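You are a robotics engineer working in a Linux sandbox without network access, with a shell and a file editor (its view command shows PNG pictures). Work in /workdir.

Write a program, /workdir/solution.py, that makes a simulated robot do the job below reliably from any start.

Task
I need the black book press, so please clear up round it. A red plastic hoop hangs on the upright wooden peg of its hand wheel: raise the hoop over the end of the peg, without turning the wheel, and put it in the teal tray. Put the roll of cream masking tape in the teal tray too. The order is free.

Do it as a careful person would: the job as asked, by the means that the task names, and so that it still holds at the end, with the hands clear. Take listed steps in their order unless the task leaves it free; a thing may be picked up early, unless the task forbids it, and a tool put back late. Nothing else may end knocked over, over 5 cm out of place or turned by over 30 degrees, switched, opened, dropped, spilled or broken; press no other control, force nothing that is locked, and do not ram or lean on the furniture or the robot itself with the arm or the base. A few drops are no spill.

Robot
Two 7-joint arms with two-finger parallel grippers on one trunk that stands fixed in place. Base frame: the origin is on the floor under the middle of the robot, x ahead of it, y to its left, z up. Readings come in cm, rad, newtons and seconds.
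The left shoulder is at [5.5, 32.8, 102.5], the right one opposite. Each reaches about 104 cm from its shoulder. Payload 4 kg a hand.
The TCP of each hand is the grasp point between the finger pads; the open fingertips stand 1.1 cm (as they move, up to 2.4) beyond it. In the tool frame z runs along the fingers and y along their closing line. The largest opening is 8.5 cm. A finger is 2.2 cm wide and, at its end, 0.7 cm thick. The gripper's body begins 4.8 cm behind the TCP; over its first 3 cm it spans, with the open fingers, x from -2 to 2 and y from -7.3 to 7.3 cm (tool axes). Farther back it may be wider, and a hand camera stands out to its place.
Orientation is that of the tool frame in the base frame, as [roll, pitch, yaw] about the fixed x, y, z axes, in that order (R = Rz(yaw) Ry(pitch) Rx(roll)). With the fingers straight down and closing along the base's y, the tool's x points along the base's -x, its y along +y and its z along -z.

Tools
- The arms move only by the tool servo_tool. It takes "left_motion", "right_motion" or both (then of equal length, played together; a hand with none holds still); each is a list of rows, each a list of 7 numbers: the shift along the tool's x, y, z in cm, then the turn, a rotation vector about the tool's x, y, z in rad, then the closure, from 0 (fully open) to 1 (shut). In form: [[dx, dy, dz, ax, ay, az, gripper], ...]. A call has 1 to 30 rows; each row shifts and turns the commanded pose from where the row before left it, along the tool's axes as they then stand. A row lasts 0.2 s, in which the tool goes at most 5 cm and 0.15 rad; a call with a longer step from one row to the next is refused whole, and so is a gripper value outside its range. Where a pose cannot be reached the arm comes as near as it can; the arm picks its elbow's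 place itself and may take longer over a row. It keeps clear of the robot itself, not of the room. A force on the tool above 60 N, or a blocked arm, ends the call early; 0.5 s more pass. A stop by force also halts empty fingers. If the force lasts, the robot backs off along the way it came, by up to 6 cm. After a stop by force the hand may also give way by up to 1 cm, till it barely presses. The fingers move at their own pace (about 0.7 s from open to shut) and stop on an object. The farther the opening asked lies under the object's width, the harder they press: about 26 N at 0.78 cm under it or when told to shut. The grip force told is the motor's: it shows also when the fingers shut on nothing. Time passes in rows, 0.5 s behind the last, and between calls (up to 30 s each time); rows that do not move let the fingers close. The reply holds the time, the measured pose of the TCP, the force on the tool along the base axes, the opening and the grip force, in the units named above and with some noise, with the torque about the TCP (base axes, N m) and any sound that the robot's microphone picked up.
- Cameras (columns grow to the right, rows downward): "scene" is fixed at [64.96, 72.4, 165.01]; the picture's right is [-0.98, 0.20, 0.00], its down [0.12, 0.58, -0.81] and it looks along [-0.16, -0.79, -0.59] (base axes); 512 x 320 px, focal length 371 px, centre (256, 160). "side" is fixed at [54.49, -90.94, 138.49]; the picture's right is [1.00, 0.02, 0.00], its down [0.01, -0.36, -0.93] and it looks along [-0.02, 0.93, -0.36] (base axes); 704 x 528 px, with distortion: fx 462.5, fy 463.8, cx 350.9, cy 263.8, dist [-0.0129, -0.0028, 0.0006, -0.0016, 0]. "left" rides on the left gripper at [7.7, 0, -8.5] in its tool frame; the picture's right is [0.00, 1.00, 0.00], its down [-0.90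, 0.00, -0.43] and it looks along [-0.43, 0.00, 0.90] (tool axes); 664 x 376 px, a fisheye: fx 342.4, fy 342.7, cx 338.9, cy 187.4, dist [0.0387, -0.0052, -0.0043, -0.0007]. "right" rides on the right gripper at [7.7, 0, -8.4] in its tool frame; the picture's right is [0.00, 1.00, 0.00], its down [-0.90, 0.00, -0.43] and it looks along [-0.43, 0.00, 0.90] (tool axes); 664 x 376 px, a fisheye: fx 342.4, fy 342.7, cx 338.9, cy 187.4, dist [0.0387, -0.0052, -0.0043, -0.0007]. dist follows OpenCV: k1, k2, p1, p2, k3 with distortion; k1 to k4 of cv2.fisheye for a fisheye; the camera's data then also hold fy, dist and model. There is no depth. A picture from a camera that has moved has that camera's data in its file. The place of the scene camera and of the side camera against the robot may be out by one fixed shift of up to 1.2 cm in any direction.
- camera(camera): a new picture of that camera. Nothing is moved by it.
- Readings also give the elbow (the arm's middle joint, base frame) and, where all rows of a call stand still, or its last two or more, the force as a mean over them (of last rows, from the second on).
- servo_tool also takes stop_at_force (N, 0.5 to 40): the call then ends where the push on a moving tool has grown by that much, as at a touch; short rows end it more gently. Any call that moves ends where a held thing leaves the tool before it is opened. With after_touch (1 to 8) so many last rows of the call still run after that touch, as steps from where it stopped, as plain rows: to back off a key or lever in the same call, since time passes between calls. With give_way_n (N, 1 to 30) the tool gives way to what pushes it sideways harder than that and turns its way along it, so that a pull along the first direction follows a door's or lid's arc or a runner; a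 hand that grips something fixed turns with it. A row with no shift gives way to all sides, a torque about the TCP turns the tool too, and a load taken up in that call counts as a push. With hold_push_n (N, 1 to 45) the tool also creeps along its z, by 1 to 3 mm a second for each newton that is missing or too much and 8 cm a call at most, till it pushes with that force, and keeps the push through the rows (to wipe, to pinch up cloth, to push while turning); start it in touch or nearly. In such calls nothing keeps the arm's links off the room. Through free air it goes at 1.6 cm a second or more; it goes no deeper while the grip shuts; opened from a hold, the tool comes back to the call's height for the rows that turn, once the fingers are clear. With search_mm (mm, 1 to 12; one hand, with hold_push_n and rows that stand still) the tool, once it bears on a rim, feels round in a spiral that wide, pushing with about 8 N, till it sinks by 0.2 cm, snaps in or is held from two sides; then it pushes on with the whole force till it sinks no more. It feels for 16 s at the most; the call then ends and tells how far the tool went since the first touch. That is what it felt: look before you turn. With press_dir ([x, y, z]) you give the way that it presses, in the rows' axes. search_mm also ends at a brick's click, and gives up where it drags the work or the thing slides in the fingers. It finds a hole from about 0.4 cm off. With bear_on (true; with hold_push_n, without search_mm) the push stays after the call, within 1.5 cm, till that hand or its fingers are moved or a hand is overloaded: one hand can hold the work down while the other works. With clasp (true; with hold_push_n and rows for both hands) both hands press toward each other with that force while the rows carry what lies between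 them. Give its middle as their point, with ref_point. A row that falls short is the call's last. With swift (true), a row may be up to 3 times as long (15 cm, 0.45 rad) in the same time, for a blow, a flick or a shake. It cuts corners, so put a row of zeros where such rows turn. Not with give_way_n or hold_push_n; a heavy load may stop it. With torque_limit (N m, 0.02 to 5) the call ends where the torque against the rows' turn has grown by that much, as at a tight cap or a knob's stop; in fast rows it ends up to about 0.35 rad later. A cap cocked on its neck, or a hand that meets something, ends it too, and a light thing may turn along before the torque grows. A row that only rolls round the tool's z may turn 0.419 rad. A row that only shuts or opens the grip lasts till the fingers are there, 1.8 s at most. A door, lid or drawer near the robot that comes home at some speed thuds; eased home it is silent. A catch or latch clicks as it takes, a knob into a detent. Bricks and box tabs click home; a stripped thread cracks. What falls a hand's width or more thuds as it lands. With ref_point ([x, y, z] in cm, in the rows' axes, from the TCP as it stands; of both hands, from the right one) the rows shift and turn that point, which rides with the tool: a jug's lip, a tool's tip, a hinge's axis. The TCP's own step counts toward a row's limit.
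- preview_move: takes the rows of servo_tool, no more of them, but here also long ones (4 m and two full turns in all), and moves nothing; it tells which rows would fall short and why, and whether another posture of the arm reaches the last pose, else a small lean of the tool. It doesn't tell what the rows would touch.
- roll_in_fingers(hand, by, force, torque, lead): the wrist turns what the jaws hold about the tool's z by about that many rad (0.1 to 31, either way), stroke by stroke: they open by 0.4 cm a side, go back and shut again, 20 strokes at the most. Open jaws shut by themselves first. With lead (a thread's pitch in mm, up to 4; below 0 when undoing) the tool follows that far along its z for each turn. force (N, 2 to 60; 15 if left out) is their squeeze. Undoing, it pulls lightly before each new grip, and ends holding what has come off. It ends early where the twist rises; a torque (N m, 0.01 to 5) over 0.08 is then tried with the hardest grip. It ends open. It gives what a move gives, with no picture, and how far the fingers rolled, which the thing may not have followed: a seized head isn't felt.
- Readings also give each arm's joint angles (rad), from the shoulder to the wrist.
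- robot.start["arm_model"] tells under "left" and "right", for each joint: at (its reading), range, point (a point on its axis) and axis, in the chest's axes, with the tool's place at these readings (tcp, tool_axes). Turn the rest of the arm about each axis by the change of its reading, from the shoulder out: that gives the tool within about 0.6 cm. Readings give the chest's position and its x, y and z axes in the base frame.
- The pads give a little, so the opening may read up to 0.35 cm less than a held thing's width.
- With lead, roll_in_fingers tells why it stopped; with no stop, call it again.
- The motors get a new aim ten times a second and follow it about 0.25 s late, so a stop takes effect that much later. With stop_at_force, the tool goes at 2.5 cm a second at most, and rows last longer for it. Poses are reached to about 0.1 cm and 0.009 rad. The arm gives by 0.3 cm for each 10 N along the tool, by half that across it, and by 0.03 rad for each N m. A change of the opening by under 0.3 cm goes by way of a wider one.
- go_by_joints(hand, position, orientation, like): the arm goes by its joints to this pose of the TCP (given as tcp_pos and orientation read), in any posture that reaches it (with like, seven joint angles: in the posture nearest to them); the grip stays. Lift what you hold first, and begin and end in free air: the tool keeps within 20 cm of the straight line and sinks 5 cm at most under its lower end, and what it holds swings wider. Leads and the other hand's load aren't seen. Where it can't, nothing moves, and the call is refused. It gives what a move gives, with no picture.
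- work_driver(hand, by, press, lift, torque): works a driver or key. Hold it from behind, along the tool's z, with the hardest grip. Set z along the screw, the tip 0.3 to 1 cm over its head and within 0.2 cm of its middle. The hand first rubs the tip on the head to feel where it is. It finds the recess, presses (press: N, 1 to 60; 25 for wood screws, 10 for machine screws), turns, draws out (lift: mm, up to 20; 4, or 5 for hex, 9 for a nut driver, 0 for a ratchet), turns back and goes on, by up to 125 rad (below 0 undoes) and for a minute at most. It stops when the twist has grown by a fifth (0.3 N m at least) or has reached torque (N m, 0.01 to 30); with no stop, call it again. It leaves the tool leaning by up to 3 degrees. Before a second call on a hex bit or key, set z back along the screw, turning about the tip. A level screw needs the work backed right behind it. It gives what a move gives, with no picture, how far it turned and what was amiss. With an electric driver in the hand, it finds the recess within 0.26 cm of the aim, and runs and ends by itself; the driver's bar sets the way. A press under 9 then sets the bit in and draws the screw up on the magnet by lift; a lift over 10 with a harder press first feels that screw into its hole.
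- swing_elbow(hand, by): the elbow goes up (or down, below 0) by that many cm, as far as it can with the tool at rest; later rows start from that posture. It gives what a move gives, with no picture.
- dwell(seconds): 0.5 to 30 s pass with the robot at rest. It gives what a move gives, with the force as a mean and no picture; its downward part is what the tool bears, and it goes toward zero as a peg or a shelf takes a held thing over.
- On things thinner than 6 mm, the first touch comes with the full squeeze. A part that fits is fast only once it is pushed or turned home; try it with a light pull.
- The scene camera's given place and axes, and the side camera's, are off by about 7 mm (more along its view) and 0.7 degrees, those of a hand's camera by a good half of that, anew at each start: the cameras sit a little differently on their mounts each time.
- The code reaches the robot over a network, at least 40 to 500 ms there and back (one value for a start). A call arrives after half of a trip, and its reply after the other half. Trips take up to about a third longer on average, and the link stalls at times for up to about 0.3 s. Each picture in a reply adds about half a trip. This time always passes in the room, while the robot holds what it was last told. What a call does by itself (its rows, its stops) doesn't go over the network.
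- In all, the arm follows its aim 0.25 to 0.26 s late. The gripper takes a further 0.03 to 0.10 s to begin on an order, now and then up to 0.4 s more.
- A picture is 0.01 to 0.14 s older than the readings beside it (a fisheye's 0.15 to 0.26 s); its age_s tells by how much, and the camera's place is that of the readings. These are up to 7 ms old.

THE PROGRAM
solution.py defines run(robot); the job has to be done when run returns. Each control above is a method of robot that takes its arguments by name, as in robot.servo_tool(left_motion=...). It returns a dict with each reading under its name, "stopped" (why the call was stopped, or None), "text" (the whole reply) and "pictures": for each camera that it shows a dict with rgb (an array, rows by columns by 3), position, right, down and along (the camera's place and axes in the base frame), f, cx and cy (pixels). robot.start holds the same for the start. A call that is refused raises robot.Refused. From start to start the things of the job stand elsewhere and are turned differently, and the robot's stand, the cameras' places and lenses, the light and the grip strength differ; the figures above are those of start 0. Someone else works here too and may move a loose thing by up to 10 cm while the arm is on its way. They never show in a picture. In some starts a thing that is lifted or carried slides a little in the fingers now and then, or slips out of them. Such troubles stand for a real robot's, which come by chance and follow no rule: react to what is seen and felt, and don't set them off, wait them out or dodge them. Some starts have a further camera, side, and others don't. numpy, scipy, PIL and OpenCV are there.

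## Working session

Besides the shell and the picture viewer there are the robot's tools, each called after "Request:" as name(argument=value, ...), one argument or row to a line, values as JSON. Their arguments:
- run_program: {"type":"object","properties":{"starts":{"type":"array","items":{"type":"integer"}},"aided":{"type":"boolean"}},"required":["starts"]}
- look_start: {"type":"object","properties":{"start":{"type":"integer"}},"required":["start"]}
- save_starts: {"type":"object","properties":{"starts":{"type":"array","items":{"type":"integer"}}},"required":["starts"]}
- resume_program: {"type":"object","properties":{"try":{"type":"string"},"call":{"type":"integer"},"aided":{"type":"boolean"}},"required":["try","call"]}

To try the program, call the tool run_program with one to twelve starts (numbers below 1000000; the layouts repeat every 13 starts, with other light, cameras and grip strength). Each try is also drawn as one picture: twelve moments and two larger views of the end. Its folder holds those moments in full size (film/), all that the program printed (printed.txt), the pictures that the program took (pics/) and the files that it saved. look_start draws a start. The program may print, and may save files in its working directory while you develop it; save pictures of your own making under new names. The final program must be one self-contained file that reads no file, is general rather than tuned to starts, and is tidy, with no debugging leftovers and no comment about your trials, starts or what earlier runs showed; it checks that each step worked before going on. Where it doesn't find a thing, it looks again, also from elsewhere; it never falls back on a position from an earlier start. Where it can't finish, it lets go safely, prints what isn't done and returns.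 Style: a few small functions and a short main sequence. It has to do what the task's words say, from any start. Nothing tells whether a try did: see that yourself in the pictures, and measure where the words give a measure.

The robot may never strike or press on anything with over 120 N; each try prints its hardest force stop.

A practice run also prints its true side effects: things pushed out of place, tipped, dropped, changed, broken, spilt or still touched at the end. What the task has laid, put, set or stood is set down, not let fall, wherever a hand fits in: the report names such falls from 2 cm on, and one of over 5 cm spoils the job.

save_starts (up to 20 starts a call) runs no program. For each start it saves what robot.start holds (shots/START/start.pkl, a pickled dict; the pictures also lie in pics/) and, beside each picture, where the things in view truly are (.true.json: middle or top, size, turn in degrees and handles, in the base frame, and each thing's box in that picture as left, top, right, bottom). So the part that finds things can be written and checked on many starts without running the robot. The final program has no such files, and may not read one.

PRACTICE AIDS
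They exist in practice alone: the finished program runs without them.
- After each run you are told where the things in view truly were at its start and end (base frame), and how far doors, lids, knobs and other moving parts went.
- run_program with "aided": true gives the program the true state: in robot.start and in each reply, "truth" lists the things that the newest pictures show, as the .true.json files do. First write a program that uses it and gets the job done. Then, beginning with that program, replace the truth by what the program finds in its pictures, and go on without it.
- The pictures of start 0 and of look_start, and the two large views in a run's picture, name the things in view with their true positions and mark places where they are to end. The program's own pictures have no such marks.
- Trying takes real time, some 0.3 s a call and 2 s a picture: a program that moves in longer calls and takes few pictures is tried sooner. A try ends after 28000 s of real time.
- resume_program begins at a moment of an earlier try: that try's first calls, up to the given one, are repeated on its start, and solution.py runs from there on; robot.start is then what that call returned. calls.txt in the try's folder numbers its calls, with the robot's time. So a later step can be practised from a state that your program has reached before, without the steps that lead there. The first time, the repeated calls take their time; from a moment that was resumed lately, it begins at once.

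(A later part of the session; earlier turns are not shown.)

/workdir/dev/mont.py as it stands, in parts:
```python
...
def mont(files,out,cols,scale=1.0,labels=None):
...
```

Request:
run_program(
  starts=[0,1,3,4,9,11,12],
  aided=true,
)

```text
start 0: the program ran to its end; ended at 26 s after 11 calls; force stops 0; side effects: none; picture: runs/004_start0/film.png
truly, at the start (base frame, cm): plastic hoop middle [69.6, -3.0, 111.2], turned 90.0 degrees; finished tray top [59.3, -28.9, 86.4], turned 71.0 degrees; masking tape roll middle [59.7, 15.0, 87.0], turned 70.0 degrees; binding wire middle [53.8, 28.2, 86.5], turned -90.0 degrees; binding wire middle [57.3, 28.2, 86.5], turned -90.0 degrees; finished tray middle [59.3, -28.9, 87.7], turned 71.0 degrees; song page block middle [55.3, 47.2, 86.2], turned -90.0 degrees; leather bookmark middle [53.8, -52.8, 86.1], turned -90.0 degrees; leather bookmark middle [59.3, -52.8, 86.1], turned -90.0 degrees; glued journal middle [57.3, -8.8, 86.7], turned -90.0 degrees; sketch page block middle [55.3, 64.2, 86.2], turned -90.0 degrees
truly, at the end (base frame, cm): plastic hoop middle [69.6, -3.0, 111.2], turned 90.0 degrees; finished tray top [59.3, -28.9, 86.4], turned 71.0 degrees; masking tape roll middle [59.7, 15.0, 87.0], turned 70.0 degrees; book press crank wheel middle [78.5, -3.0, 111.3], turned to 0.0 degrees (shut 0.0, open 1080.0); wire closer lever middle [85.1, 45.0, 114.8], turned to -0.0 degrees (shut 0.0, open 60.0); glued journal middle [57.3, -8.8, 86.7], turned -90.0 degrees; song page block middle [55.3, 47.2, 86.2], turned -90.0 degrees; book press platen middle [79.3, -3.0, 97.1], slid to 0.0 (shut 0.0, open 5.9); binding wire middle [53.8, 28.2, 86.5], turned -90.0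 degrees; binding wire middle [57.3, 28.2, 86.5], turned -90.0 degrees; book press rubber pad middle [79.3, -3.0, 95.3], slid to -0.0 (shut 0.0, open 1.2); wire closer ram middle [82.3, 45.0, 95.9], slid to 0.0 (shut 0.0, open 3.2); sketch page block middle [55.3, 64.2, 86.2], turned -90.0 degrees; finished tray middle [59.3, -28.9, 87.7], turned 71.0 degrees
truly, parts that move: wire closer lever turns from 0 (shut) to 60 (open) degrees: -0 at the start, -0 to -0 on the way, -0 at the end; book press crank wheel turns from 0 (shut) to 1080 (open) degrees: 0 at the start, 0 to 0 on the way, 0 at the end; wire closer ram slides from 0 (shut) to 32 (open) mm: 0 at the start, 0 to 0 on the way, 0 at the end; hot foil stamper lever turns from 0 (shut) to 70 (open) degrees: -0 at the start, -0 to -0 on the way, -0 at the end; hot foil stamper ram slides from 0 (shut) to 34 (open) mm: 0 at the start, 0 to 0 on the way, 0 at the end; book press platen slides from 0 (shut) to 59 (open) mm: 0 at the start, 0 to 0 on the way, 0 at the end; book press rubber pad slides from 0 (shut) to 12 (open) mm: -0 at the start, -0 to -0 on the way, -0 at the end

start 1: the program ran to its end; ended at 24 s after 11 calls; force stops 0; side effects: none; picture: runs/004_start1/film.png
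truly, at the start (base frame, cm): plastic hoop middle [74.6, -18.0, 111.2], turned 90.0 degrees; finished tray top [63.6, -19.3, 86.4], turned 79.0 degrees; masking tape roll middle [59.0, 16.7, 87.0], turned -6.0 degrees; binding wire middle [58.8, 38.1, 86.5], turned -90.0 degrees; leather bookmark middle [58.8, -42.9, 86.1], turned -90.0 degrees; binding wire middle [62.3, 38.1, 86.5], turned -90.0 degrees; leather bookmark middle [64.3, -42.9, 86.1], turned -90.0 degrees; finished tray middle [63.6, -19.3, 87.7], turned 79.0 degrees; song page block middle [60.3, 57.1, 86.2], turned -90.0 degrees
truly, at the end (base frame, cm): plastic hoop middle [74.6, -18.0, 111.2], turned 90.0 degrees; finished tray top [63.6, -19.3, 86.4], turned 79.0 degrees; masking tape roll middle [59.0, 16.7, 87.0], turned -6.0 degrees; binding wire middle [58.8, 38.1, 86.5], turned -90.0 degrees; glued journal middle [62.3, 1.1, 86.7], turned -90.0 degrees; binding wire middle [62.3, 38.1, 86.5], turned -90.0 degrees; book press crank wheel middle [83.5, -18.0, 111.3], turned to 0.0 degrees (shut 0.0, open 1080.0); song page block middle [60.3, 57.1, 86.2], turned -90.0 degrees; wire closer lever middle [90.1, 30.0, 114.8], turned to -0.0 degrees (shut 0.0, open 60.0); finished tray middle [63.6, -19.3, 87.7], turned 79.0 degrees; book press platen middle [84.3, -18.0, 97.1], slid to 0.0 (shut 0.0, open 5.9); page punch lever middle [90.9, 60.0, 118.5], turned to -0.0 degrees (shut 0.0, open 70.0); book press rubber pad middle [84.3, -18.0, 95.3], slid to -0.0 (shut 0.0, open 1.2); wire closer ram middle [87.3, 30.0, 95.9], slid to 0.0 (shut 0.0, open 3.2)
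truly, parts that move: wire closer lever turns from 0 (shut) to 60 (open) degrees: -0 at the start, -0 to -0 on the way, -0 at the end; book press crank wheel turns from 0 (shut) to 1080 (open) degrees: 0 at the start, 0 to 0 on the way, 0 at the end; book press platen slides from 0 (shut) to 59 (open) mm: 0 at the start, 0 to 0 on the way, 0 at the end; book press rubber pad slides from 0 (shut) to 12 (open) mm: -0 at the start, -0 to -0 on the way, -0 at the end; wire closer ram slides from 0 (shut) to 32 (open) mm: 0 at the start, 0 to 0 on the way, 0 at the end; page punch lever turns from 0 (shut) to 70 (open) degrees: -0 at the start, -0 to -0 on the way, -0 at the end

start 3: the program ran to its end; ended at 29 s after 11 calls; force stops 0; side effects: none; picture: runs/004_start3/film.png
truly, at the start (base frame, cm): plastic hoop middle [69.6, -8.0, 111.2], turned 90.0 degrees; finished tray top [59.5, -21.1, 86.4], turned 123.0 degrees; masking tape roll middle [72.1, 12.6, 87.0], turned 116.0 degrees; binding wire middle [53.8, 37.1, 86.5], turned -90.0 degrees; leather bookmark middle [53.8, -43.9, 86.1], turned -90.0 degrees; binding wire middle [57.3, 37.1, 86.5], turned -90.0 degrees; leather bookmark middle [59.3, -43.9, 86.1], turned -90.0 degrees; finished tray middle [59.5, -21.1, 87.7], turned 123.0 degrees; song page block middle [55.3, 56.1, 86.2], turned -90.0 degrees
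truly, at the end (base frame, cm): plastic hoop middle [69.6, -8.0, 111.2], turned 90.0 degrees; finished tray top [59.5, -21.1, 86.4], turned 123.0 degrees; masking tape roll middle [72.1, 12.6, 87.0], turned 116.0 degrees; book press crank wheel middle [78.5, -8.0, 111.3], turned to 0.0 degrees (shut 0.0, open 1080.0); wire closer lever middle [85.1, 40.0, 114.8], turned to -0.0 degrees (shut 0.0, open 60.0); binding wire middle [53.8, 37.1, 86.5], turned -90.0 degrees; glued journal middle [57.3, 0.1, 86.7], turned -90.0 degrees; binding wire middle [57.3, 37.1, 86.5], turned -90.0 degrees; book press platen middle [79.3, -8.0, 97.1], slid to 0.0 (shut 0.0, open 5.9); book press rubber pad middle [79.3, -8.0, 95.3], slid to -0.0 (shut 0.0, open 1.2); song page block middle [55.3, 56.1, 86.2], turned -90.0 degrees; wire closer ram middle [82.3, 40.0, 95.9], slid to 0.0 (shut 0.0, open 3.2); finished tray middle [59.5, -21.1, 87.7], turned 123.0 degrees; page punch lever middle [85.9, 70.0, 118.5], turned to -0.0 degrees (shut 0.0, open 70.0)
truly, parts that move: wire closer lever turns from 0 (shut) to 60 (open) degrees: -0 at the start, -0 to -0 on the way, -0 at the end; wire closer ram slides from 0 (shut) to 32 (open) mm: 0 at the start, 0 to 0 on the way, 0 at the end; book press crank wheel turns from 0 (shut) to 1080 (open) degrees: 0 at the start, 0 to 0 on the way, 0 at the end; hot foil stamper lever turns from 0 (shut) to 70 (open) degrees: -0 at the start, -0 to -0 on the way, -0 at the end; book press platen slides from 0 (shut) to 59 (open) mm: 0 at the start, 0 to 0 on the way, 0 at the end; book press rubber pad slides from 0 (shut) to 12 (open) mm: -0 at the start, -0 to -0 on the way, -0 at the end; page punch lever turns from 0 (shut) to 70 (open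) degrees: -0 at the start, -0 to -0 on the way, -0 at the end

start 4: the program ran to its end; ended at 24 s after 11 calls; force stops 0; side effects: none; picture: runs/004_start4/film.png
truly, at the start (base frame, cm): plastic hoop middle [69.6, -3.0, 111.2], turned 90.0 degrees; finished tray top [63.9, -26.8, 86.4], turned -17.0 degrees; masking tape roll middle [72.4, 18.0, 87.0], turned 46.0 degrees; binding wire middle [53.8, 38.7, 86.5], turned -90.0 degrees; leather bookmark middle [53.8, -42.3, 86.1], turned -90.0 degrees; binding wire middle [57.3, 38.7, 86.5], turned -90.0 degrees; leather bookmark middle [59.3, -42.3, 86.1], turned -90.0 degrees; finished tray middle [63.9, -26.8, 87.7], turned -17.0 degrees; song page block middle [55.3, 57.7, 86.2], turned -90.0 degrees
truly, at the end (base frame, cm): plastic hoop middle [69.6, -3.0, 111.2], turned 90.0 degrees; finished tray top [63.9, -26.8, 86.4], turned -17.0 degrees; masking tape roll middle [72.4, 18.0, 87.0], turned 46.0 degrees; book press crank wheel middle [78.5, -3.0, 111.3], turned to 0.0 degrees (shut 0.0, open 1080.0); wire closer lever middle [85.1, 45.0, 114.8], turned to -0.0 degrees (shut 0.0, open 60.0); binding wire middle [53.8, 38.7, 86.5], turned -90.0 degrees; binding wire middle [57.3, 38.7, 86.5], turned -90.0 degrees; glued journal middle [57.3, 1.7, 86.7], turned -90.0 degrees; book press platen middle [79.3, -3.0, 97.1], slid to 0.0 (shut 0.0, open 5.9); book press rubber pad middle [79.3, -3.0, 95.3], slid to -0.0 (shut 0.0, open 1.2); song page block middle [55.3, 57.7, 86.2], turned -90.0 degrees; wire closer ram middle [82.3, 45.0, 95.9], slid to 0.0 (shut 0.0, open 3.2); finished tray middle [63.9, -26.8, 87.7], turned -17.0 degrees
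truly, parts that move: wire closer lever turns from 0 (shut) to 60 (open) degrees: -0 at the start, -0 to -0 on the way, -0 at the end; book press crank wheel turns from 0 (shut) to 1080 (open) degrees: 0 at the start, 0 to 0 on the way, 0 at the end; wire closer ram slides from 0 (shut) to 32 (open) mm: 0 at the start, 0 to 0 on the way, 0 at the end; hot foil stamper lever turns from 0 (shut) to 70 (open) degrees: -0 at the start, -0 to -0 on the way, -0 at the end; hot foil stamper ram slides from 0 (shut) to 34 (open) mm: 0 at the start, 0 to 0 on the way, 0 at the end; book press platen slides from 0 (shut) to 59 (open) mm: 0 at the start, 0 to 0 on the way, 0 at the end; book press rubber pad slides from 0 (shut) to 12 (open) mm: -0 at the start, -0 to -0 on the way, -0 at the end

start 9: the program ran to its end; ended at 23 s after 11 calls; force stops 0; side effects: none; picture: runs/004_start9/film.png
truly, at the start (base frame, cm): plastic hoop middle [74.6, -8.0, 111.2], turned 90.0 degrees; finished tray top [78.5, -30.3, 86.4], turned -169.0 degrees; masking tape roll middle [64.6, 8.1, 87.0], turned -20.0 degrees; binding wire middle [62.8, 29.0, 86.5], turned -90.0 degrees; binding wire middle [66.3, 29.0, 86.5], turned -90.0 degrees; song page block middle [64.3, 48.0, 86.2], turned -90.0 degrees; leather bookmark middle [62.8, -52.0, 86.1], turned -90.0 degrees; leather bookmark middle [68.3, -52.0, 86.1], turned -90.0 degrees
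truly, at the end (base frame, cm): plastic hoop middle [74.6, -8.0, 111.2], turned 90.0 degrees; finished tray top [78.5, -30.3, 86.4], turned -169.0 degrees; masking tape roll middle [64.6, 8.1, 87.0], turned -20.0 degrees; book press crank wheel middle [83.5, -8.0, 111.3], turned to 0.0 degrees (shut 0.0, open 1080.0); glued journal middle [66.3, -8.0, 86.7], turned -90.0 degrees; song page block middle [64.3, 48.0, 86.2], turned -90.0 degrees; binding wire middle [62.8, 29.0, 86.5], turned -90.0 degrees; wire closer lever middle [90.1, 40.0, 114.8], turned to -0.0 degrees (shut 0.0, open 60.0); binding wire middle [66.3, 29.0, 86.5], turned -90.0 degrees; book press platen middle [84.3, -8.0, 97.1], slid to 0.0 (shut 0.0, open 5.9); book press rubber pad middle [84.3, -8.0, 95.3], slid to -0.0 (shut 0.0, open 1.2); wire closer ram middle [87.3, 40.0, 95.9], slid to 0.0 (shut 0.0, open 3.2); sketch page block middle [64.3, 65.0, 86.2], turned -90.0 degrees
truly, parts that move: wire closer lever turns from 0 (shut) to 60 (open) degrees: -0 at the start, -0 to -0 on the way, -0 at the end; book press crank wheel turns from 0 (shut) to 1080 (open) degrees: 0 at the start, 0 to 0 on the way, 0 at the end; book press platen slides from 0 (shut) to 59 (open) mm: 0 at the start, 0 to 0 on the way, 0 at the end; book press rubber pad slides from 0 (shut) to 12 (open) mm: -0 at the start, -0 to -0 on the way, -0 at the end; wire closer ram slides from 0 (shut) to 32 (open) mm: 0 at the start, 0 to 0 on the way, 0 at the end

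start 11: the program ran to its end; ended at 25 s after 11 calls; force stops 0; side effects: none; picture: runs/004_start11/film.png
truly, at the start (base frame, cm): plastic hoop middle [69.6, -3.0, 111.2], turned 90.0 degrees; finished tray top [72.3, -24.6, 86.4], turned -10.0 degrees; masking tape roll middle [77.8, 25.0, 87.0], turned 6.0 degrees; leather bookmark middle [53.8, -32.9, 86.1], turned -90.0 degrees; binding wire middle [53.8, 48.1, 86.5], turned -90.0 degrees; leather bookmark middle [59.3, -32.9, 86.1], turned -90.0 degrees; binding wire middle [57.3, 48.1, 86.5], turned -90.0 degrees; glued journal middle [57.3, 11.1, 86.7], turned -90.0 degrees; finished tray middle [72.3, -24.6, 87.7], turned -10.0 degrees
truly, at the end (base frame, cm): plastic hoop middle [69.6, -3.0, 111.2], turned 90.0 degrees; finished tray top [72.3, -24.6, 86.4], turned -10.0 degrees; masking tape roll middle [77.8, 25.0, 87.0], turned 6.0 degrees; book press crank wheel middle [78.5, -3.0, 111.3], turned to 0.0 degrees (shut 0.0, open 1080.0); wire closer lever middle [85.1, 45.0, 114.8], turned to -0.0 degrees (shut 0.0, open 60.0); binding wire middle [53.8, 48.1, 86.5], turned -90.0 degrees; binding wire middle [57.3, 48.1, 86.5], turned -90.0 degrees; book press platen middle [79.3, -3.0, 97.1], slid to 0.0 (shut 0.0, open 5.9); glued journal middle [57.3, 11.1, 86.7], turned -90.0 degrees; book press rubber pad middle [79.3, -3.0, 95.3], slid to -0.0 (shut 0.0, open 1.2); wire closer ram middle [82.3, 45.0, 95.9], slid to 0.0 (shut 0.0, open 3.2); song page block middle [55.3, 67.1, 86.2], turned -90.0 degrees; finished tray middle [72.3, -24.6, 87.7], turned -10.0 degrees
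truly, parts that move: wire closer lever turns from 0 (shut) to 60 (open) degrees: -0 at the start, -0 to -0 on the way, -0 at the end; book press crank wheel turns from 0 (shut) to 1080 (open) degrees: 0 at the start, 0 to 0 on the way, 0 at the end; wire closer ram slides from 0 (shut) to 32 (open) mm: 0 at the start, 0 to 0 on the way, 0 at the end; hot foil stamper lever turns from 0 (shut) to 70 (open) degrees: -0 at the start, -0 to -0 on the way, -0 at the end; hot foil stamper ram slides from 0 (shut) to 34 (open) mm: 0 at the start, 0 to 0 on the way, 0 at the end; book press platen slides from 0 (shut) to 59 (open) mm: 0 at the start, 0 to 0 on the way, 0 at the end; book press rubber pad slides from 0 (shut) to 12 (open) mm: -0 at the start, -0 to -0 on the way, -0 at the end

start 12: the program ran to its end; ended at 25 s after 11 calls; force stops 0; side effects: none; picture: runs/004_start12/film.png
truly, at the start (base frame, cm): plastic hoop middle [74.6, -8.0, 111.2], turned 90.0 degrees; finished tray top [60.6, -17.2, 86.4], turned -149.0 degrees; masking tape roll middle [69.0, 51.4, 87.0], turned -6.0 degrees; leather bookmark middle [58.8, -34.4, 86.1], turned -90.0 degrees; binding wire middle [58.8, 46.6, 86.5], turned -90.0 degrees; leather bookmark middle [64.3, -34.4, 86.1], turned -90.0 degrees; finished tray middle [60.6, -17.2, 87.7], turned -149.0 degrees; binding wire middle [62.3, 46.6, 86.5], turned -90.0 degrees; glued journal middle [62.3, 9.6, 86.7], turned -90.0 degrees
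truly, at the end (base frame, cm): plastic hoop middle [74.6, -8.0, 111.2], turned 90.0 degrees; finished tray top [60.6, -17.2, 86.4], turned -149.0 degrees; masking tape roll middle [69.0, 51.4, 87.0], turned -6.0 degrees; book press crank wheel middle [83.5, -8.0, 111.3], turned to 0.0 degrees (shut 0.0, open 1080.0); binding wire middle [58.8, 46.6, 86.5], turned -90.0 degrees; binding wire middle [62.3, 46.6, 86.5], turned -90.0 degrees; glued journal middle [62.3, 9.6, 86.7], turned -90.0 degrees; finished tray middle [60.6, -17.2, 87.7], turned -149.0 degrees; wire closer lever middle [90.1, 40.0, 114.8], turned to -0.0 degrees (shut 0.0, open 60.0); book press platen middle [84.3, -8.0, 97.1], slid to 0.0 (shut 0.0, open 5.9); book press rubber pad middle [84.3, -8.0, 95.3], slid to -0.0 (shut 0.0, open 1.2); wire closer ram middle [87.3, 40.0, 95.9], slid to 0.0 (shut 0.0, open 3.2); song page block middle [60.3, 65.6, 86.2], turned -90.0 degrees
truly, parts that move: wire closer lever turns from 0 (shut) to 60 (open) degrees: -0 at the start, -0 to -0 on the way, -0 at the end; book press crank wheel turns from 0 (shut) to 1080 (open) degrees: 0 at the start, 0 to 0 on the way, 0 at the end; book press platen slides from 0 (shut) to 59 (open) mm: 0 at the start, 0 to 0 on the way, 0 at the end; book press rubber pad slides from 0 (shut) to 12 (open) mm: -0 at the start, -0 to -0 on the way, -0 at the end; wire closer ram slides from 0 (shut) to 32 (open) mm: 0 at the start, 0 to 0 on the way, 0 at the end
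```

```bash
cd /workdir && cat > dev/cam.py <<'E'
import numpy as np, cv2, pickle, glob
class View:
    def __init__(s, pic):
        s.rgb=pic['rgb']; s.pos=np.array(pic['position'],float)
        A=np.array([pic['right'],pic['down'],pic['along']],float)
        u,_,vt=np.linalg.svd(A); s.axes=u@vt
        s.f=np.array([pic['f'],pic.get('fy',pic['f'])]); s.c=np.array([pic['cx'],pic['cy']])
        s.dist=pic.get('dist'); s.fish=pic.get('model')=='fisheye'
    def project(s,P):
        q=(np.asarray(P,float)-s.pos)@s.axes.T
        r=np.hypot(q[...,0],q[...,1])+1e-9
        th=np.arctan2(r,q[...,2])
        if s.fish:
            k=s.dist; t2=np.minimum(th,1.3)**2
            rd=th*(1+t2*(k[0]+t2*(k[1]+t2*(k[2]+t2*k[3]))))
        else:
            rd=np.tan(np.minimum(th,1.2))
            if s.dist is not None: rd=rd*(1+s.dist[0]*rd**2+s.dist[1]*rd**4)
        return q[...,:2]*(rd/r)[...,None]*s.f+s.c
    def top(s,z,x0=45,x1=100,y0=-65,y1=70,res=0.2):
        X,Y=np.meshgrid(np.arange(x1,x0,-res),np.arange(y1,y0,-res),indexing='ij')
        uv=s.project(np.stack([X,Y,np.full_like(X,z)],-1)).astype(np.float32)
        return cv2.remap(s.rgb,uv[...,0],uv[...,1],cv2.INTER_LINEAR)
def load(run):
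    log=pickle.load(open(f'{run}/log.pkl','rb'))
    return log
E
cat > dev/t1.py <<'E'
import sys; sys.path.insert(0,'dev')
from cam import *; from mont import mont
ims=[]
for s in (1,9,11,12):
    log=load(f'runs/004_start{s}')
    for k in (3,4):
        v=View(list(log[k]['pictures'].values())[0]); ims.append(v.top(86))
mont(ims,'dev/m1.png',2,1)
E
python3 dev/t1.py
```

```text
(no output)
```

View /workdir/dev/m1.png

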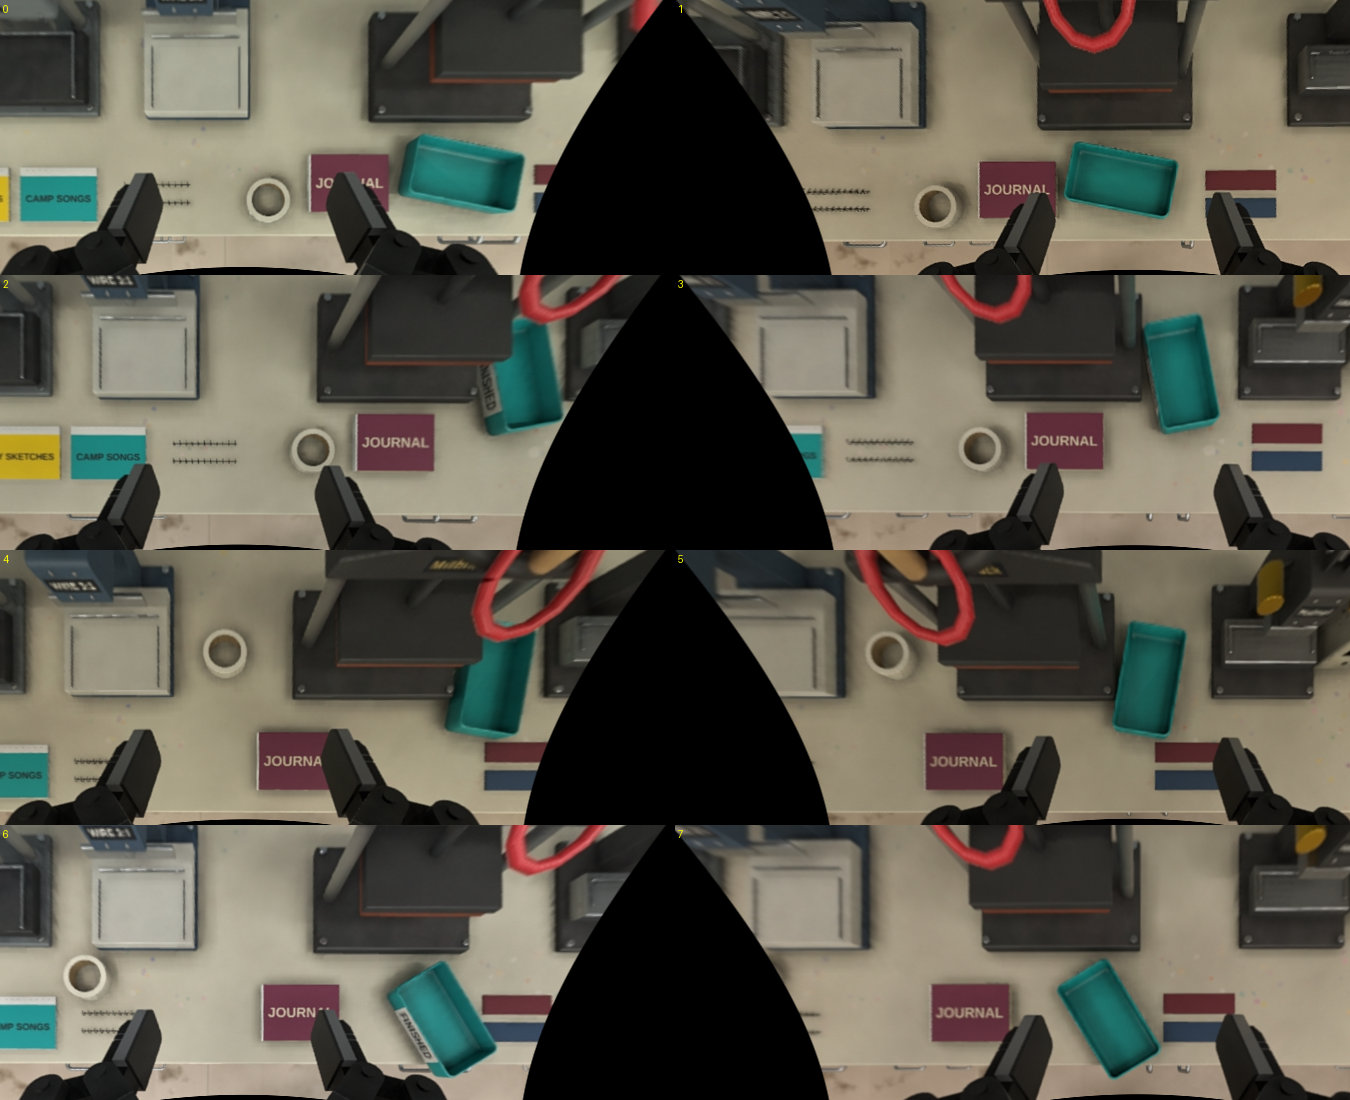

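```bash
cd /workdir && cat > dev/t2.py <<'E'
import sys; sys.path.insert(0,'dev')
from cam import *; from mont import mont
from scipy.spatial.transform import Rotation as Rot
ims=[]
for s in (0,1,3,4,9,11):
    log=load(f'runs/004_start{s}')
    r=log[3]; v=View(r['pictures']['left']); st=r['state']
    p=np.array(st['left_tcp_pos']); R=Rot.from_euler('xyz',st['left_orientation']).as_matrix()
    print(s,(v.pos-p)@R,np.round(v.axes@R,4).tolist(),st['left_finger_gap'],v.f,v.c,v.rgb.shape)
    S=4
    im=cv2.resize(np.clip((v.rgb/255.)**0.5*255,0,255).astype(np.uint8),None,fx=S,fy=S,interpolation=cv2.INTER_CUBIC)
    for sg in (-1,1):
        for y in (4.25,4.95):
            c=np.array([[1.1,y*sg,-2.6],[1.1,y*sg,1.1],[-1.1,y*sg,1.1],[-1.1,y*sg,-2.6]])
            uv=(v.project(p+c@R.T)+0.5)*S-0.5
            cv2.polylines(im,[np.int32(uv*16)],True,(0,255,0),1,cv2.LINE_AA,4)
    ims.append(np.hstack([im[230*S:376*S,140*S:250*S],im[230*S:376*S,430*S:540*S]]))
mont(ims[:4],'dev/m1.png',2,0.8)
E
python3 dev/t2.py
```

```text
0 [ 7.65450949  0.03352449 -8.49177017] [[0.0012, 1.0, 0.0], [-0.903, 0.0011, -0.4297], [-0.4297, 0.0005, 0.903]] 8.53 [342.4 342.7] [338.9 187.4] (376, 664, 3)
1 [ 7.93047894 -0.05360683 -8.34610868] [[-0.0002, 1.0, -0.0008], [-0.9027, -0.0005, -0.4304], [-0.4304, 0.0007, 0.9027]] 8.53 [342.4 342.7] [338.9 187.4] (376, 664, 3)
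3 [ 7.74068045  0.04934393 -8.45510682] [[-0.0004, 1.0, -0.0015], [-0.903, -0.001, -0.4296], [-0.4296, 0.0012, 0.903]] 8.53 [342.4 342.7] [338.9 187.4] (376, 664, 3)
4 [ 7.64271566 -0.0507106  -8.54809487] [[0.0011, 1.0, -0.001], [-0.903, 0.0006, -0.4296], [-0.4296, 0.0014, 0.903]] 8.51 [342.4 342.7] [338.9 187.4] (376, 664, 3)
9 [ 7.67528225 -0.06588435 -8.47503992] [[0.0, 1.0, 0.002], [-0.9026, 0.0009, -0.4304], [-0.4304, -0.0018, 0.9026]] 8.53 [342.4 342.7] [338.9 187.4] (376, 664, 3)
11 [ 7.64333441  0.02725387 -8.51331876] [[0.0017, 1.0, -0.0005], [-0.9026, 0.0013, -0.4304], [-0.4304, 0.0012, 0.9026]] 8.52 [342.4 342.7] [338.9 187.4] (376, 664, 3)
```

View /workdir/dev/m1.png

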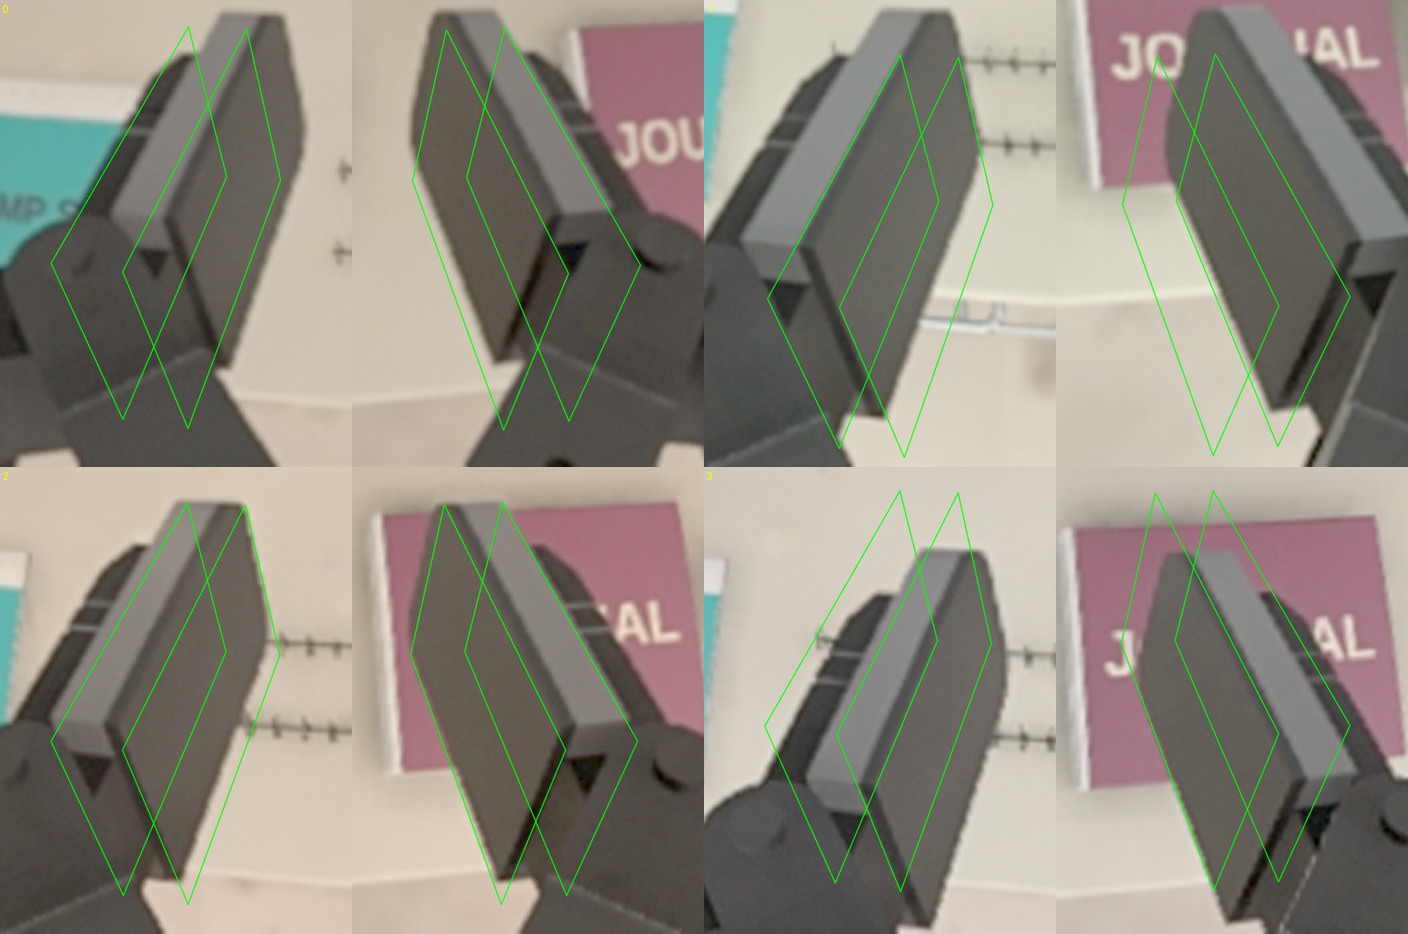

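```bash
cd /workdir && cat > dev/vis.py <<'E'
import cv2
import numpy as np
from scipy.optimize import least_squares
from scipy.spatial.transform import Rotation

UP = np.array([0.0, 0.0, 1.0])
ANGLES = np.linspace(0, 2 * np.pi, 72, endpoint=False)
HOOP_R, HOOP_T = 3.9, 0.6
TAPE_OUT, TAPE_IN, TAPE_H = 4.2, 2.9, 2.0
TRAY_L, TRAY_W, TRAY_H, TRAY_C = 10.0, 5.5, 3.5, 1.5


def unit(v):
    return v / (np.linalg.norm(v, axis=-1, keepdims=True) + 1e-12)


class View:
    def __init__(self, picture, shift=(0, 0, 0)):
        self.picture = picture
        self.axes = Rotation.from_matrix([picture[k] for k in ("right", "down", "along")]).as_matrix()
        self.eye = np.asarray(picture["position"], float) + np.asarray(shift) @ self.axes
        self.focal = np.array([picture["f"], picture.get("fy", picture["f"])])
        self.centre = np.array([picture["cx"], picture["cy"]])
        self.angles = np.linspace(0, 1.3, 600)
        k = picture.get("dist", np.zeros(4))
        t = self.angles
        if picture.get("model") == "fisheye":
            self.radii = t * (1 + k[0] * t**2 + k[1] * t**4 + k[2] * t**6 + k[3] * t**8)
        else:
            r = np.tan(np.minimum(t, 0.9))
            self.radii = np.tan(t) * (1 + k[0] * r**2 + k[1] * r**4)
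        rgb = cv2.GaussianBlur(picture["rgb"].astype(np.float32), (0, 0), 0.7)
        r, g, b = np.moveaxis(rgb / np.percentile(rgb[..., 1], 75), -1, 0)
        self.layers = {"light": (r + g + b) / 3, "dark": -(r + g + b) / 3, "red": r - g - abs(g - b), "teal": (g + b) / 2 - r}
        self.rgb = np.dstack([r, g, b])

    def project(self, points):
        q = (points - self.eye) @ self.axes.T
        radius = np.interp(np.arctan2(np.hypot(q[..., 0], q[..., 1]), q[..., 2]), self.angles, self.radii)
        return self.centre + self.focal * unit(q[..., :2]) * radius[..., None]

    def rays(self, pixels):
        q = (pixels - self.centre) / self.focal
        angle = np.interp(np.linalg.norm(q, axis=-1), self.radii, self.angles)[..., None]
        return np.concatenate([unit(q) * np.sin(angle), np.cos(angle)], -1) @ self.axes

    def sample(self, layer, pixels):
        return cv2.remap(self.layers[layer], pixels.astype(np.float32), None, cv2.INTER_LINEAR, borderValue=np.nan)


def ring_axes(pose):
    normal = unit(np.array([pose[3], pose[4], 1.0]))
    first = unit(np.cross([0, 1.0, 0], normal))
    return normal, np.outer(np.cos(ANGLES), first) + np.outer(np.sin(ANGLES), np.cross(normal, first))


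def hoop_outline(pose, eye):
    R, T = pose[5:7] if len(pose) > 5 else (HOOP_R, HOOP_T)
    normal, spokes = ring_axes(pose)
    core = pose[:3] + R * spokes
    side = T * unit(np.cross(core - eye, np.cross(normal, spokes)))
    return np.array([core + side, (core - side)[::-1]])


def tape_outline(pose, eye):
    O, I = pose[5:7] if len(pose) > 5 else (TAPE_OUT, TAPE_IN)
    normal, spokes = ring_axes(pose)
    top = pose[:3] + normal * TAPE_H / 2
    return np.array([top + O * spokes, top + I * spokes[::-1]])


def tray_outline(pose, eye):
    L, W, C, D = pose[4:8] if len(pose) > 4 else (TRAY_L, TRAY_W, TRAY_C, 0)
    t = np.linspace(0, 2 * np.pi, 120, endpoint=False)
    box = np.clip(np.c_[14 * np.cos(t), 9.5 * np.sin(t)], [-10, -5.5], [10, 5.5])
    core = np.clip(box, [-8.5, -4], [8.5, 4])
    out = unit(box - core)
    rim = core * [(L - C) / 8.5, (W - C) / 4] + C * out
    turn = Rotation.from_euler("z", pose[3]).as_matrix()[:, :2].T
    rim, out = pose[:3] + rim @ turn, out @ turn
    hidden = np.sum(out * (eye - rim), 1) < 0
    return (rim + np.outer(hidden, UP * TRAY_H) - D * out * ~hidden[:, None])[None]


def find_edges(view, layer, outline, reach, least):
    pixels = view.project(outline)
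    normals = unit(np.gradient(pixels, axis=1))[..., ::-1].reshape(-1, 2) * [-1, 1]
    pixels = pixels.reshape(-1, 2)
    steps = np.arange(-reach - 1.5, reach + 1.6, 0.25)
    profile = view.sample(layer, pixels[:, None] + steps[:, None] * normals[:, None])
    fall = np.nan_to_num(profile[:, :-8] - profile[:, 8:])
    steps = steps[4:-4]
    best = np.argmax(fall * (1 - 0.4 * (steps / reach) ** 2), 1)
    near = np.clip(best[:, None] + np.arange(-4, 5), 0, len(steps) - 1)
    weight = np.maximum(np.take_along_axis(fall, near, 1), 1e-6) ** 4
    offset = (steps[near] * weight).sum(1) / weight.sum(1)
    found = (fall.max(1) > least) & (abs(offset) < reach)
    return pixels + offset[:, None] * normals, normals * found[:, None], found


def fit(outline, layer, guess, spread, views, reaches=(10, 6, 3, 2), least=0.04):
    pose = guess = np.array(guess, float)
    for reach in reaches:
        edges = [find_edges(v, layer, outline(pose, v.eye), reach, least) for v in views]

        def misses(p):
            return [np.sum((v.project(outline(p, v.eye)).reshape(-1, 2) - at) * normal, 1) for v, (at, normal, _) in zip(views, edges)]
        for _ in range(3):
            miss = np.concatenate(misses(pose))
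            slope = np.array([np.concatenate(misses(pose + 1e-3 * step)) - miss for step in np.diag(spread)]).T * 1e3
            weight = 1 / (1 + (miss / (reach / 3)) ** 2)
            A = slope.T * weight
            pose = pose - spread * np.linalg.solve(A @ slope + np.eye(len(pose)), A @ miss + (pose - guess) / spread)
    support = np.mean([found & (abs(m) < 1.3) for m, (_, _, found) in zip(misses(pose), edges)])
    return pose, support


def finger_outline(g=4.25, w=1.1, tip=1.1, th=0.7):
    edges = [([w, g + th, tip - 0.6], [w, g + th, tip - 0.1]), ([w, g + th - 0.1, tip], [w, g + 0.1, tip]),
             ([w - 0.3, g, tip], [0.3 - w, g, tip]), ([-w, g, tip - 0.5], [-w, g, tip - 3])]
    lines = np.array([np.linspace(a, b, 10) for a, b in edges])
    return np.concatenate([lines, lines[:, ::-1] * [1, -1, 1]])
E
cat > dev/t3.py <<'E'
import sys; sys.path.insert(0,'dev')
from vis import *; from mont import mont; import pickle
def tool(st,h): return np.array(st[h+'_tcp_pos']),Rotation.from_euler('xyz',st[h+'_orientation']).as_matrix()
def calib(pic,st,h):
    v=View(pic); p,R=tool(st,h)
    pts=p+finger_outline()@R.T
    f=lambda s,eye: pts-s@v.axes
    return fit(f,'dark',[0,0,0],np.ones(3),[v],reaches=(24,12,6,3,2),least=0.08),pts
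if __name__=='__main__':
  for s in range(20):
    d=pickle.load(open(f'shots/{s}/start.pkl','rb'))
    out=[]
    for h in ('left','right'):
        (sh,sup),pts=calib(d['pictures'][h],d,h); p,R=tool(d,h)
        out.append(f"{np.round((d['pictures'][h]['position']-p)@R,2)} {np.round(sh,2)} {sup:.2f}")
    print(s,*out)
  for s in (0,1,3,4,9,11,12):
    log=pickle.load(open(f'runs/004_start{s}/log.pkl','rb'))
    for h in ('left','right'):
        print(s,h,*[f"{np.round(c[0],2)} {c[1]:.2f}" for r in log[1:] if h in r['pictures'] for c in [calib(r['pictures'][h],r['state'],h)[0]]])
E
python3 dev/t3.py
```

```text
0 [ 7.72 -0.06 -8.48] [-0.01  0.15 -0.76] 0.56 [ 7.58 -0.03 -8.5 ] [ 0.03 -0.26 -0.3 ] 0.38
1 [ 8.05  0.05 -8.29] [-0.25  0.78  0.88] 0.76 [ 7.74 -0.13 -8.49] [ 0.42 -0.5   0.23] 0.74
2 [ 7.78 -0.03 -8.47] [-0.2  -0.32 -0.27] 0.68 [ 7.63 -0.12 -8.52] [-0.41  0.1   0.07] 0.39
3 [ 7.63 -0.06 -8.49] [ 0.26 -0.1  -0.02] 0.57 [ 7.65  0.14 -8.5 ] [-0.05  0.25 -0.42] 0.46
4 [ 7.72  0.08 -8.48] [-0.27 -0.56 -0.12] 0.53 [ 7.74 -0.14 -8.51] [0.25 0.21 0.11] 0.70
5 [ 7.74  0.06 -8.49] [ 0.21 -0.58 -0.07] 0.75 [ 7.72 -0.13 -8.51] [-0.19 -0.26  0.1 ] 0.64
6 [ 7.65 -0.1  -8.42] [ 0.05 -0.03 -0.89] 0.57 [ 7.55  0.07 -8.55] [-0.45  0.19  0.86] 0.28
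7 [ 7.7   0.1  -8.49] [-0.28 -0.2  -0.44] 0.75 [ 7.81 -0.11 -8.56] [ 0.25 -0.55  0.3 ] 0.45
8 [ 7.65  0.07 -8.46] [-0.38  0.12  0.48] 0.54 [ 7.78 -0.02 -8.51] [ 0.02  0.35 -0.68] 0.70
9 [ 7.73  0.09 -8.46] [ 0.03 -0.26  0.44] 0.76 [ 7.74 -0.08 -8.5 ] [-0.05 -0.29  0.09] 0.70
10 [ 7.76 -0.03 -8.49] [ 0.06 -0.08  0.56] 0.70 [ 7.64 -0.09 -8.53] [ 0.26  0.31 -0.16] 0.64
11 [ 7.74 -0.03 -8.47] [0.02 0.3  0.32] 0.54 [ 7.59 -0.07 -8.5 ] [ 0.01 -0.42  0.14] 0.60
12 [ 7.68 -0.08 -8.48] [ 0.42 -0.19 -0.12] 0.75 [ 7.58  0.09 -8.51] [-0.09 -0.2   0.97] 0.51
13 [ 7.59 -0.05 -8.48] [ 0.42  0.2  -0.31] 0.53 [ 7.65  0.14 -8.52] [ 0.23 -0.4  -0.68] 0.38
14 [ 7.6  -0.05 -8.47] [ 0.36 -0.28  1.2 ] 0.62 [ 7.78  0.15 -8.48] [0.05 0.44 0.2 ] 0.75
15 [ 7.63  0.08 -8.49] [-0.34 -0.45 -0.04] 0.71 [ 7.81 -0.02 -8.51] [ 0.45  0.2  -0.24] 0.75
16 [ 7.63 -0.04 -8.46] [ 0.01 -0.1   0.42] 0.55 [ 7.64  0.1  -8.51] [-0.12 -0.    0.44] 0.55
17 [ 7.7   0.08 -8.49] [-0.43 -0.27  0.47] 0.51 [ 7.82 -0.05 -8.52] [ 0.2  -0.2  -0.15] 0.59
18 [ 7.69 -0.08 -8.47] [ 0.32 -0.    0.74] 0.74 [ 7.59  0.06 -8.5 ] [ 0.1  -0.08  0.61] 0.74
19 [ 7.48 -0.03 -8.21] [-0.49 -0.12 -1.18] 0.66 [ 7.7   0.09 -8.52] [-0.26 -0.26 -0.33] 0.40
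0 left [-0.16  0.11 -0.69] 0.81 [-0.16  0.12 -0.69] 0.79 [-0.17  0.13 -0.69] 0.81
0 right [-0.09 -0.02 -0.01] 0.68 [-0.02 -0.03 -0.06] 0.62 [-0.   -0.03 -0.16] 0.55
1 left [-0.17  0.62  0.85] 0.74 [0.05 0.55 0.26] 0.57 [-0.13  0.63  0.91] 0.75
1 right [ 0.19 -0.58  0.26] 0.74 [ 0.13 -0.51  0.21] 0.53 [ 0.23 -0.47  0.09] 0.70
3 left [0.09 0.04 0.1 ] 0.70 [ 0.32 -0.06 -0.55] 0.64 [0.06 0.04 0.11] 0.72
3 right [ 0.13  0.38 -0.27] 0.80 [ 0.13  0.42 -0.29] 0.80 [ 0.19  0.36 -0.39] 0.62
4 left [-0.2  -0.66 -0.08] 0.78 [ 0.   -0.77 -0.66] 0.57 [-0.24 -0.67 -0.01] 0.76
4 right [-0.06  0.12  0.09] 0.75 [-0.07  0.18  0.11] 0.69 [-0.09  0.18 -0.04] 0.53
9 left [ 0.14 -0.35  0.47] 0.69 [ 0.19 -0.36  0.47] 0.76 [ 0.22 -0.35  0.45] 0.74
9 right [-0.19 -0.36  0.06] 0.74 [-0.21 -0.38  0.06] 0.53 [-0.17 -0.38  0.11] 0.78
11 left [0.02 0.14 0.74] 0.76 [0.01 0.12 0.75] 0.76 [0.   0.1  0.75] 0.76
11 right [-0.19 -0.21  0.28] 0.72 [-0.19 -0.2   0.23] 0.79 [-0.16 -0.08  0.12] 0.57
12 left [ 0.29 -0.15 -0.08] 0.68 [ 0.25 -0.11 -0.05] 0.51 [ 0.29 -0.09 -0.27] 0.80
12 right [ 0.1  -0.15  1.16] 0.66 [ 0.09 -0.15  1.12] 0.76 [ 0.17 -0.15  1.03] 0.54
```

```bash
cd /workdir && cat > dev/t4.py <<'E'
import sys; sys.path.insert(0,'dev')
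from t3 import *
ims=[]
for s,k in ((0,1),(1,1),(4,1),(12,2)):
    log=pickle.load(open(f'runs/004_start{s}/log.pkl','rb'))
    r=log[k]; h=list(r['pictures'])[0]
    (sh,sup),pts=calib(r['pictures'][h],r['state'],h)
    v=View(r['pictures'][h],sh); S=6
    im=cv2.resize(np.clip((v.picture['rgb']/255.)**0.6*255,0,255).astype(np.uint8),None,fx=S,fy=S,interpolation=cv2.INTER_CUBIC)
    uv=v.project(pts).reshape(-1,2)
    at,n,found=find_edges(v,'dark',pts,4,0.08)
    for a,b,f in zip(uv,at,found):
        cv2.circle(im,np.int32((a+.5)*S-.5),2,(0,255,0),-1)
        if f: cv2.circle(im,np.int32((b+.5)*S-.5),1,(255,0,0),-1)
    u0,v0=np.int32(uv[10]); u1=int(uv[50][0])
    ims.append(np.hstack([im[(v0-10)*S:(v0+95)*S,(u1-25)*S:(u1+40)*S],im[(v0-10)*S:(v0+95)*S,(u0-40)*S:(u0+25)*S]]))
mont(ims[:4],'dev/m1.png',2,0.8)
E
python3 dev/t4.py
```

```text
(no output)
```

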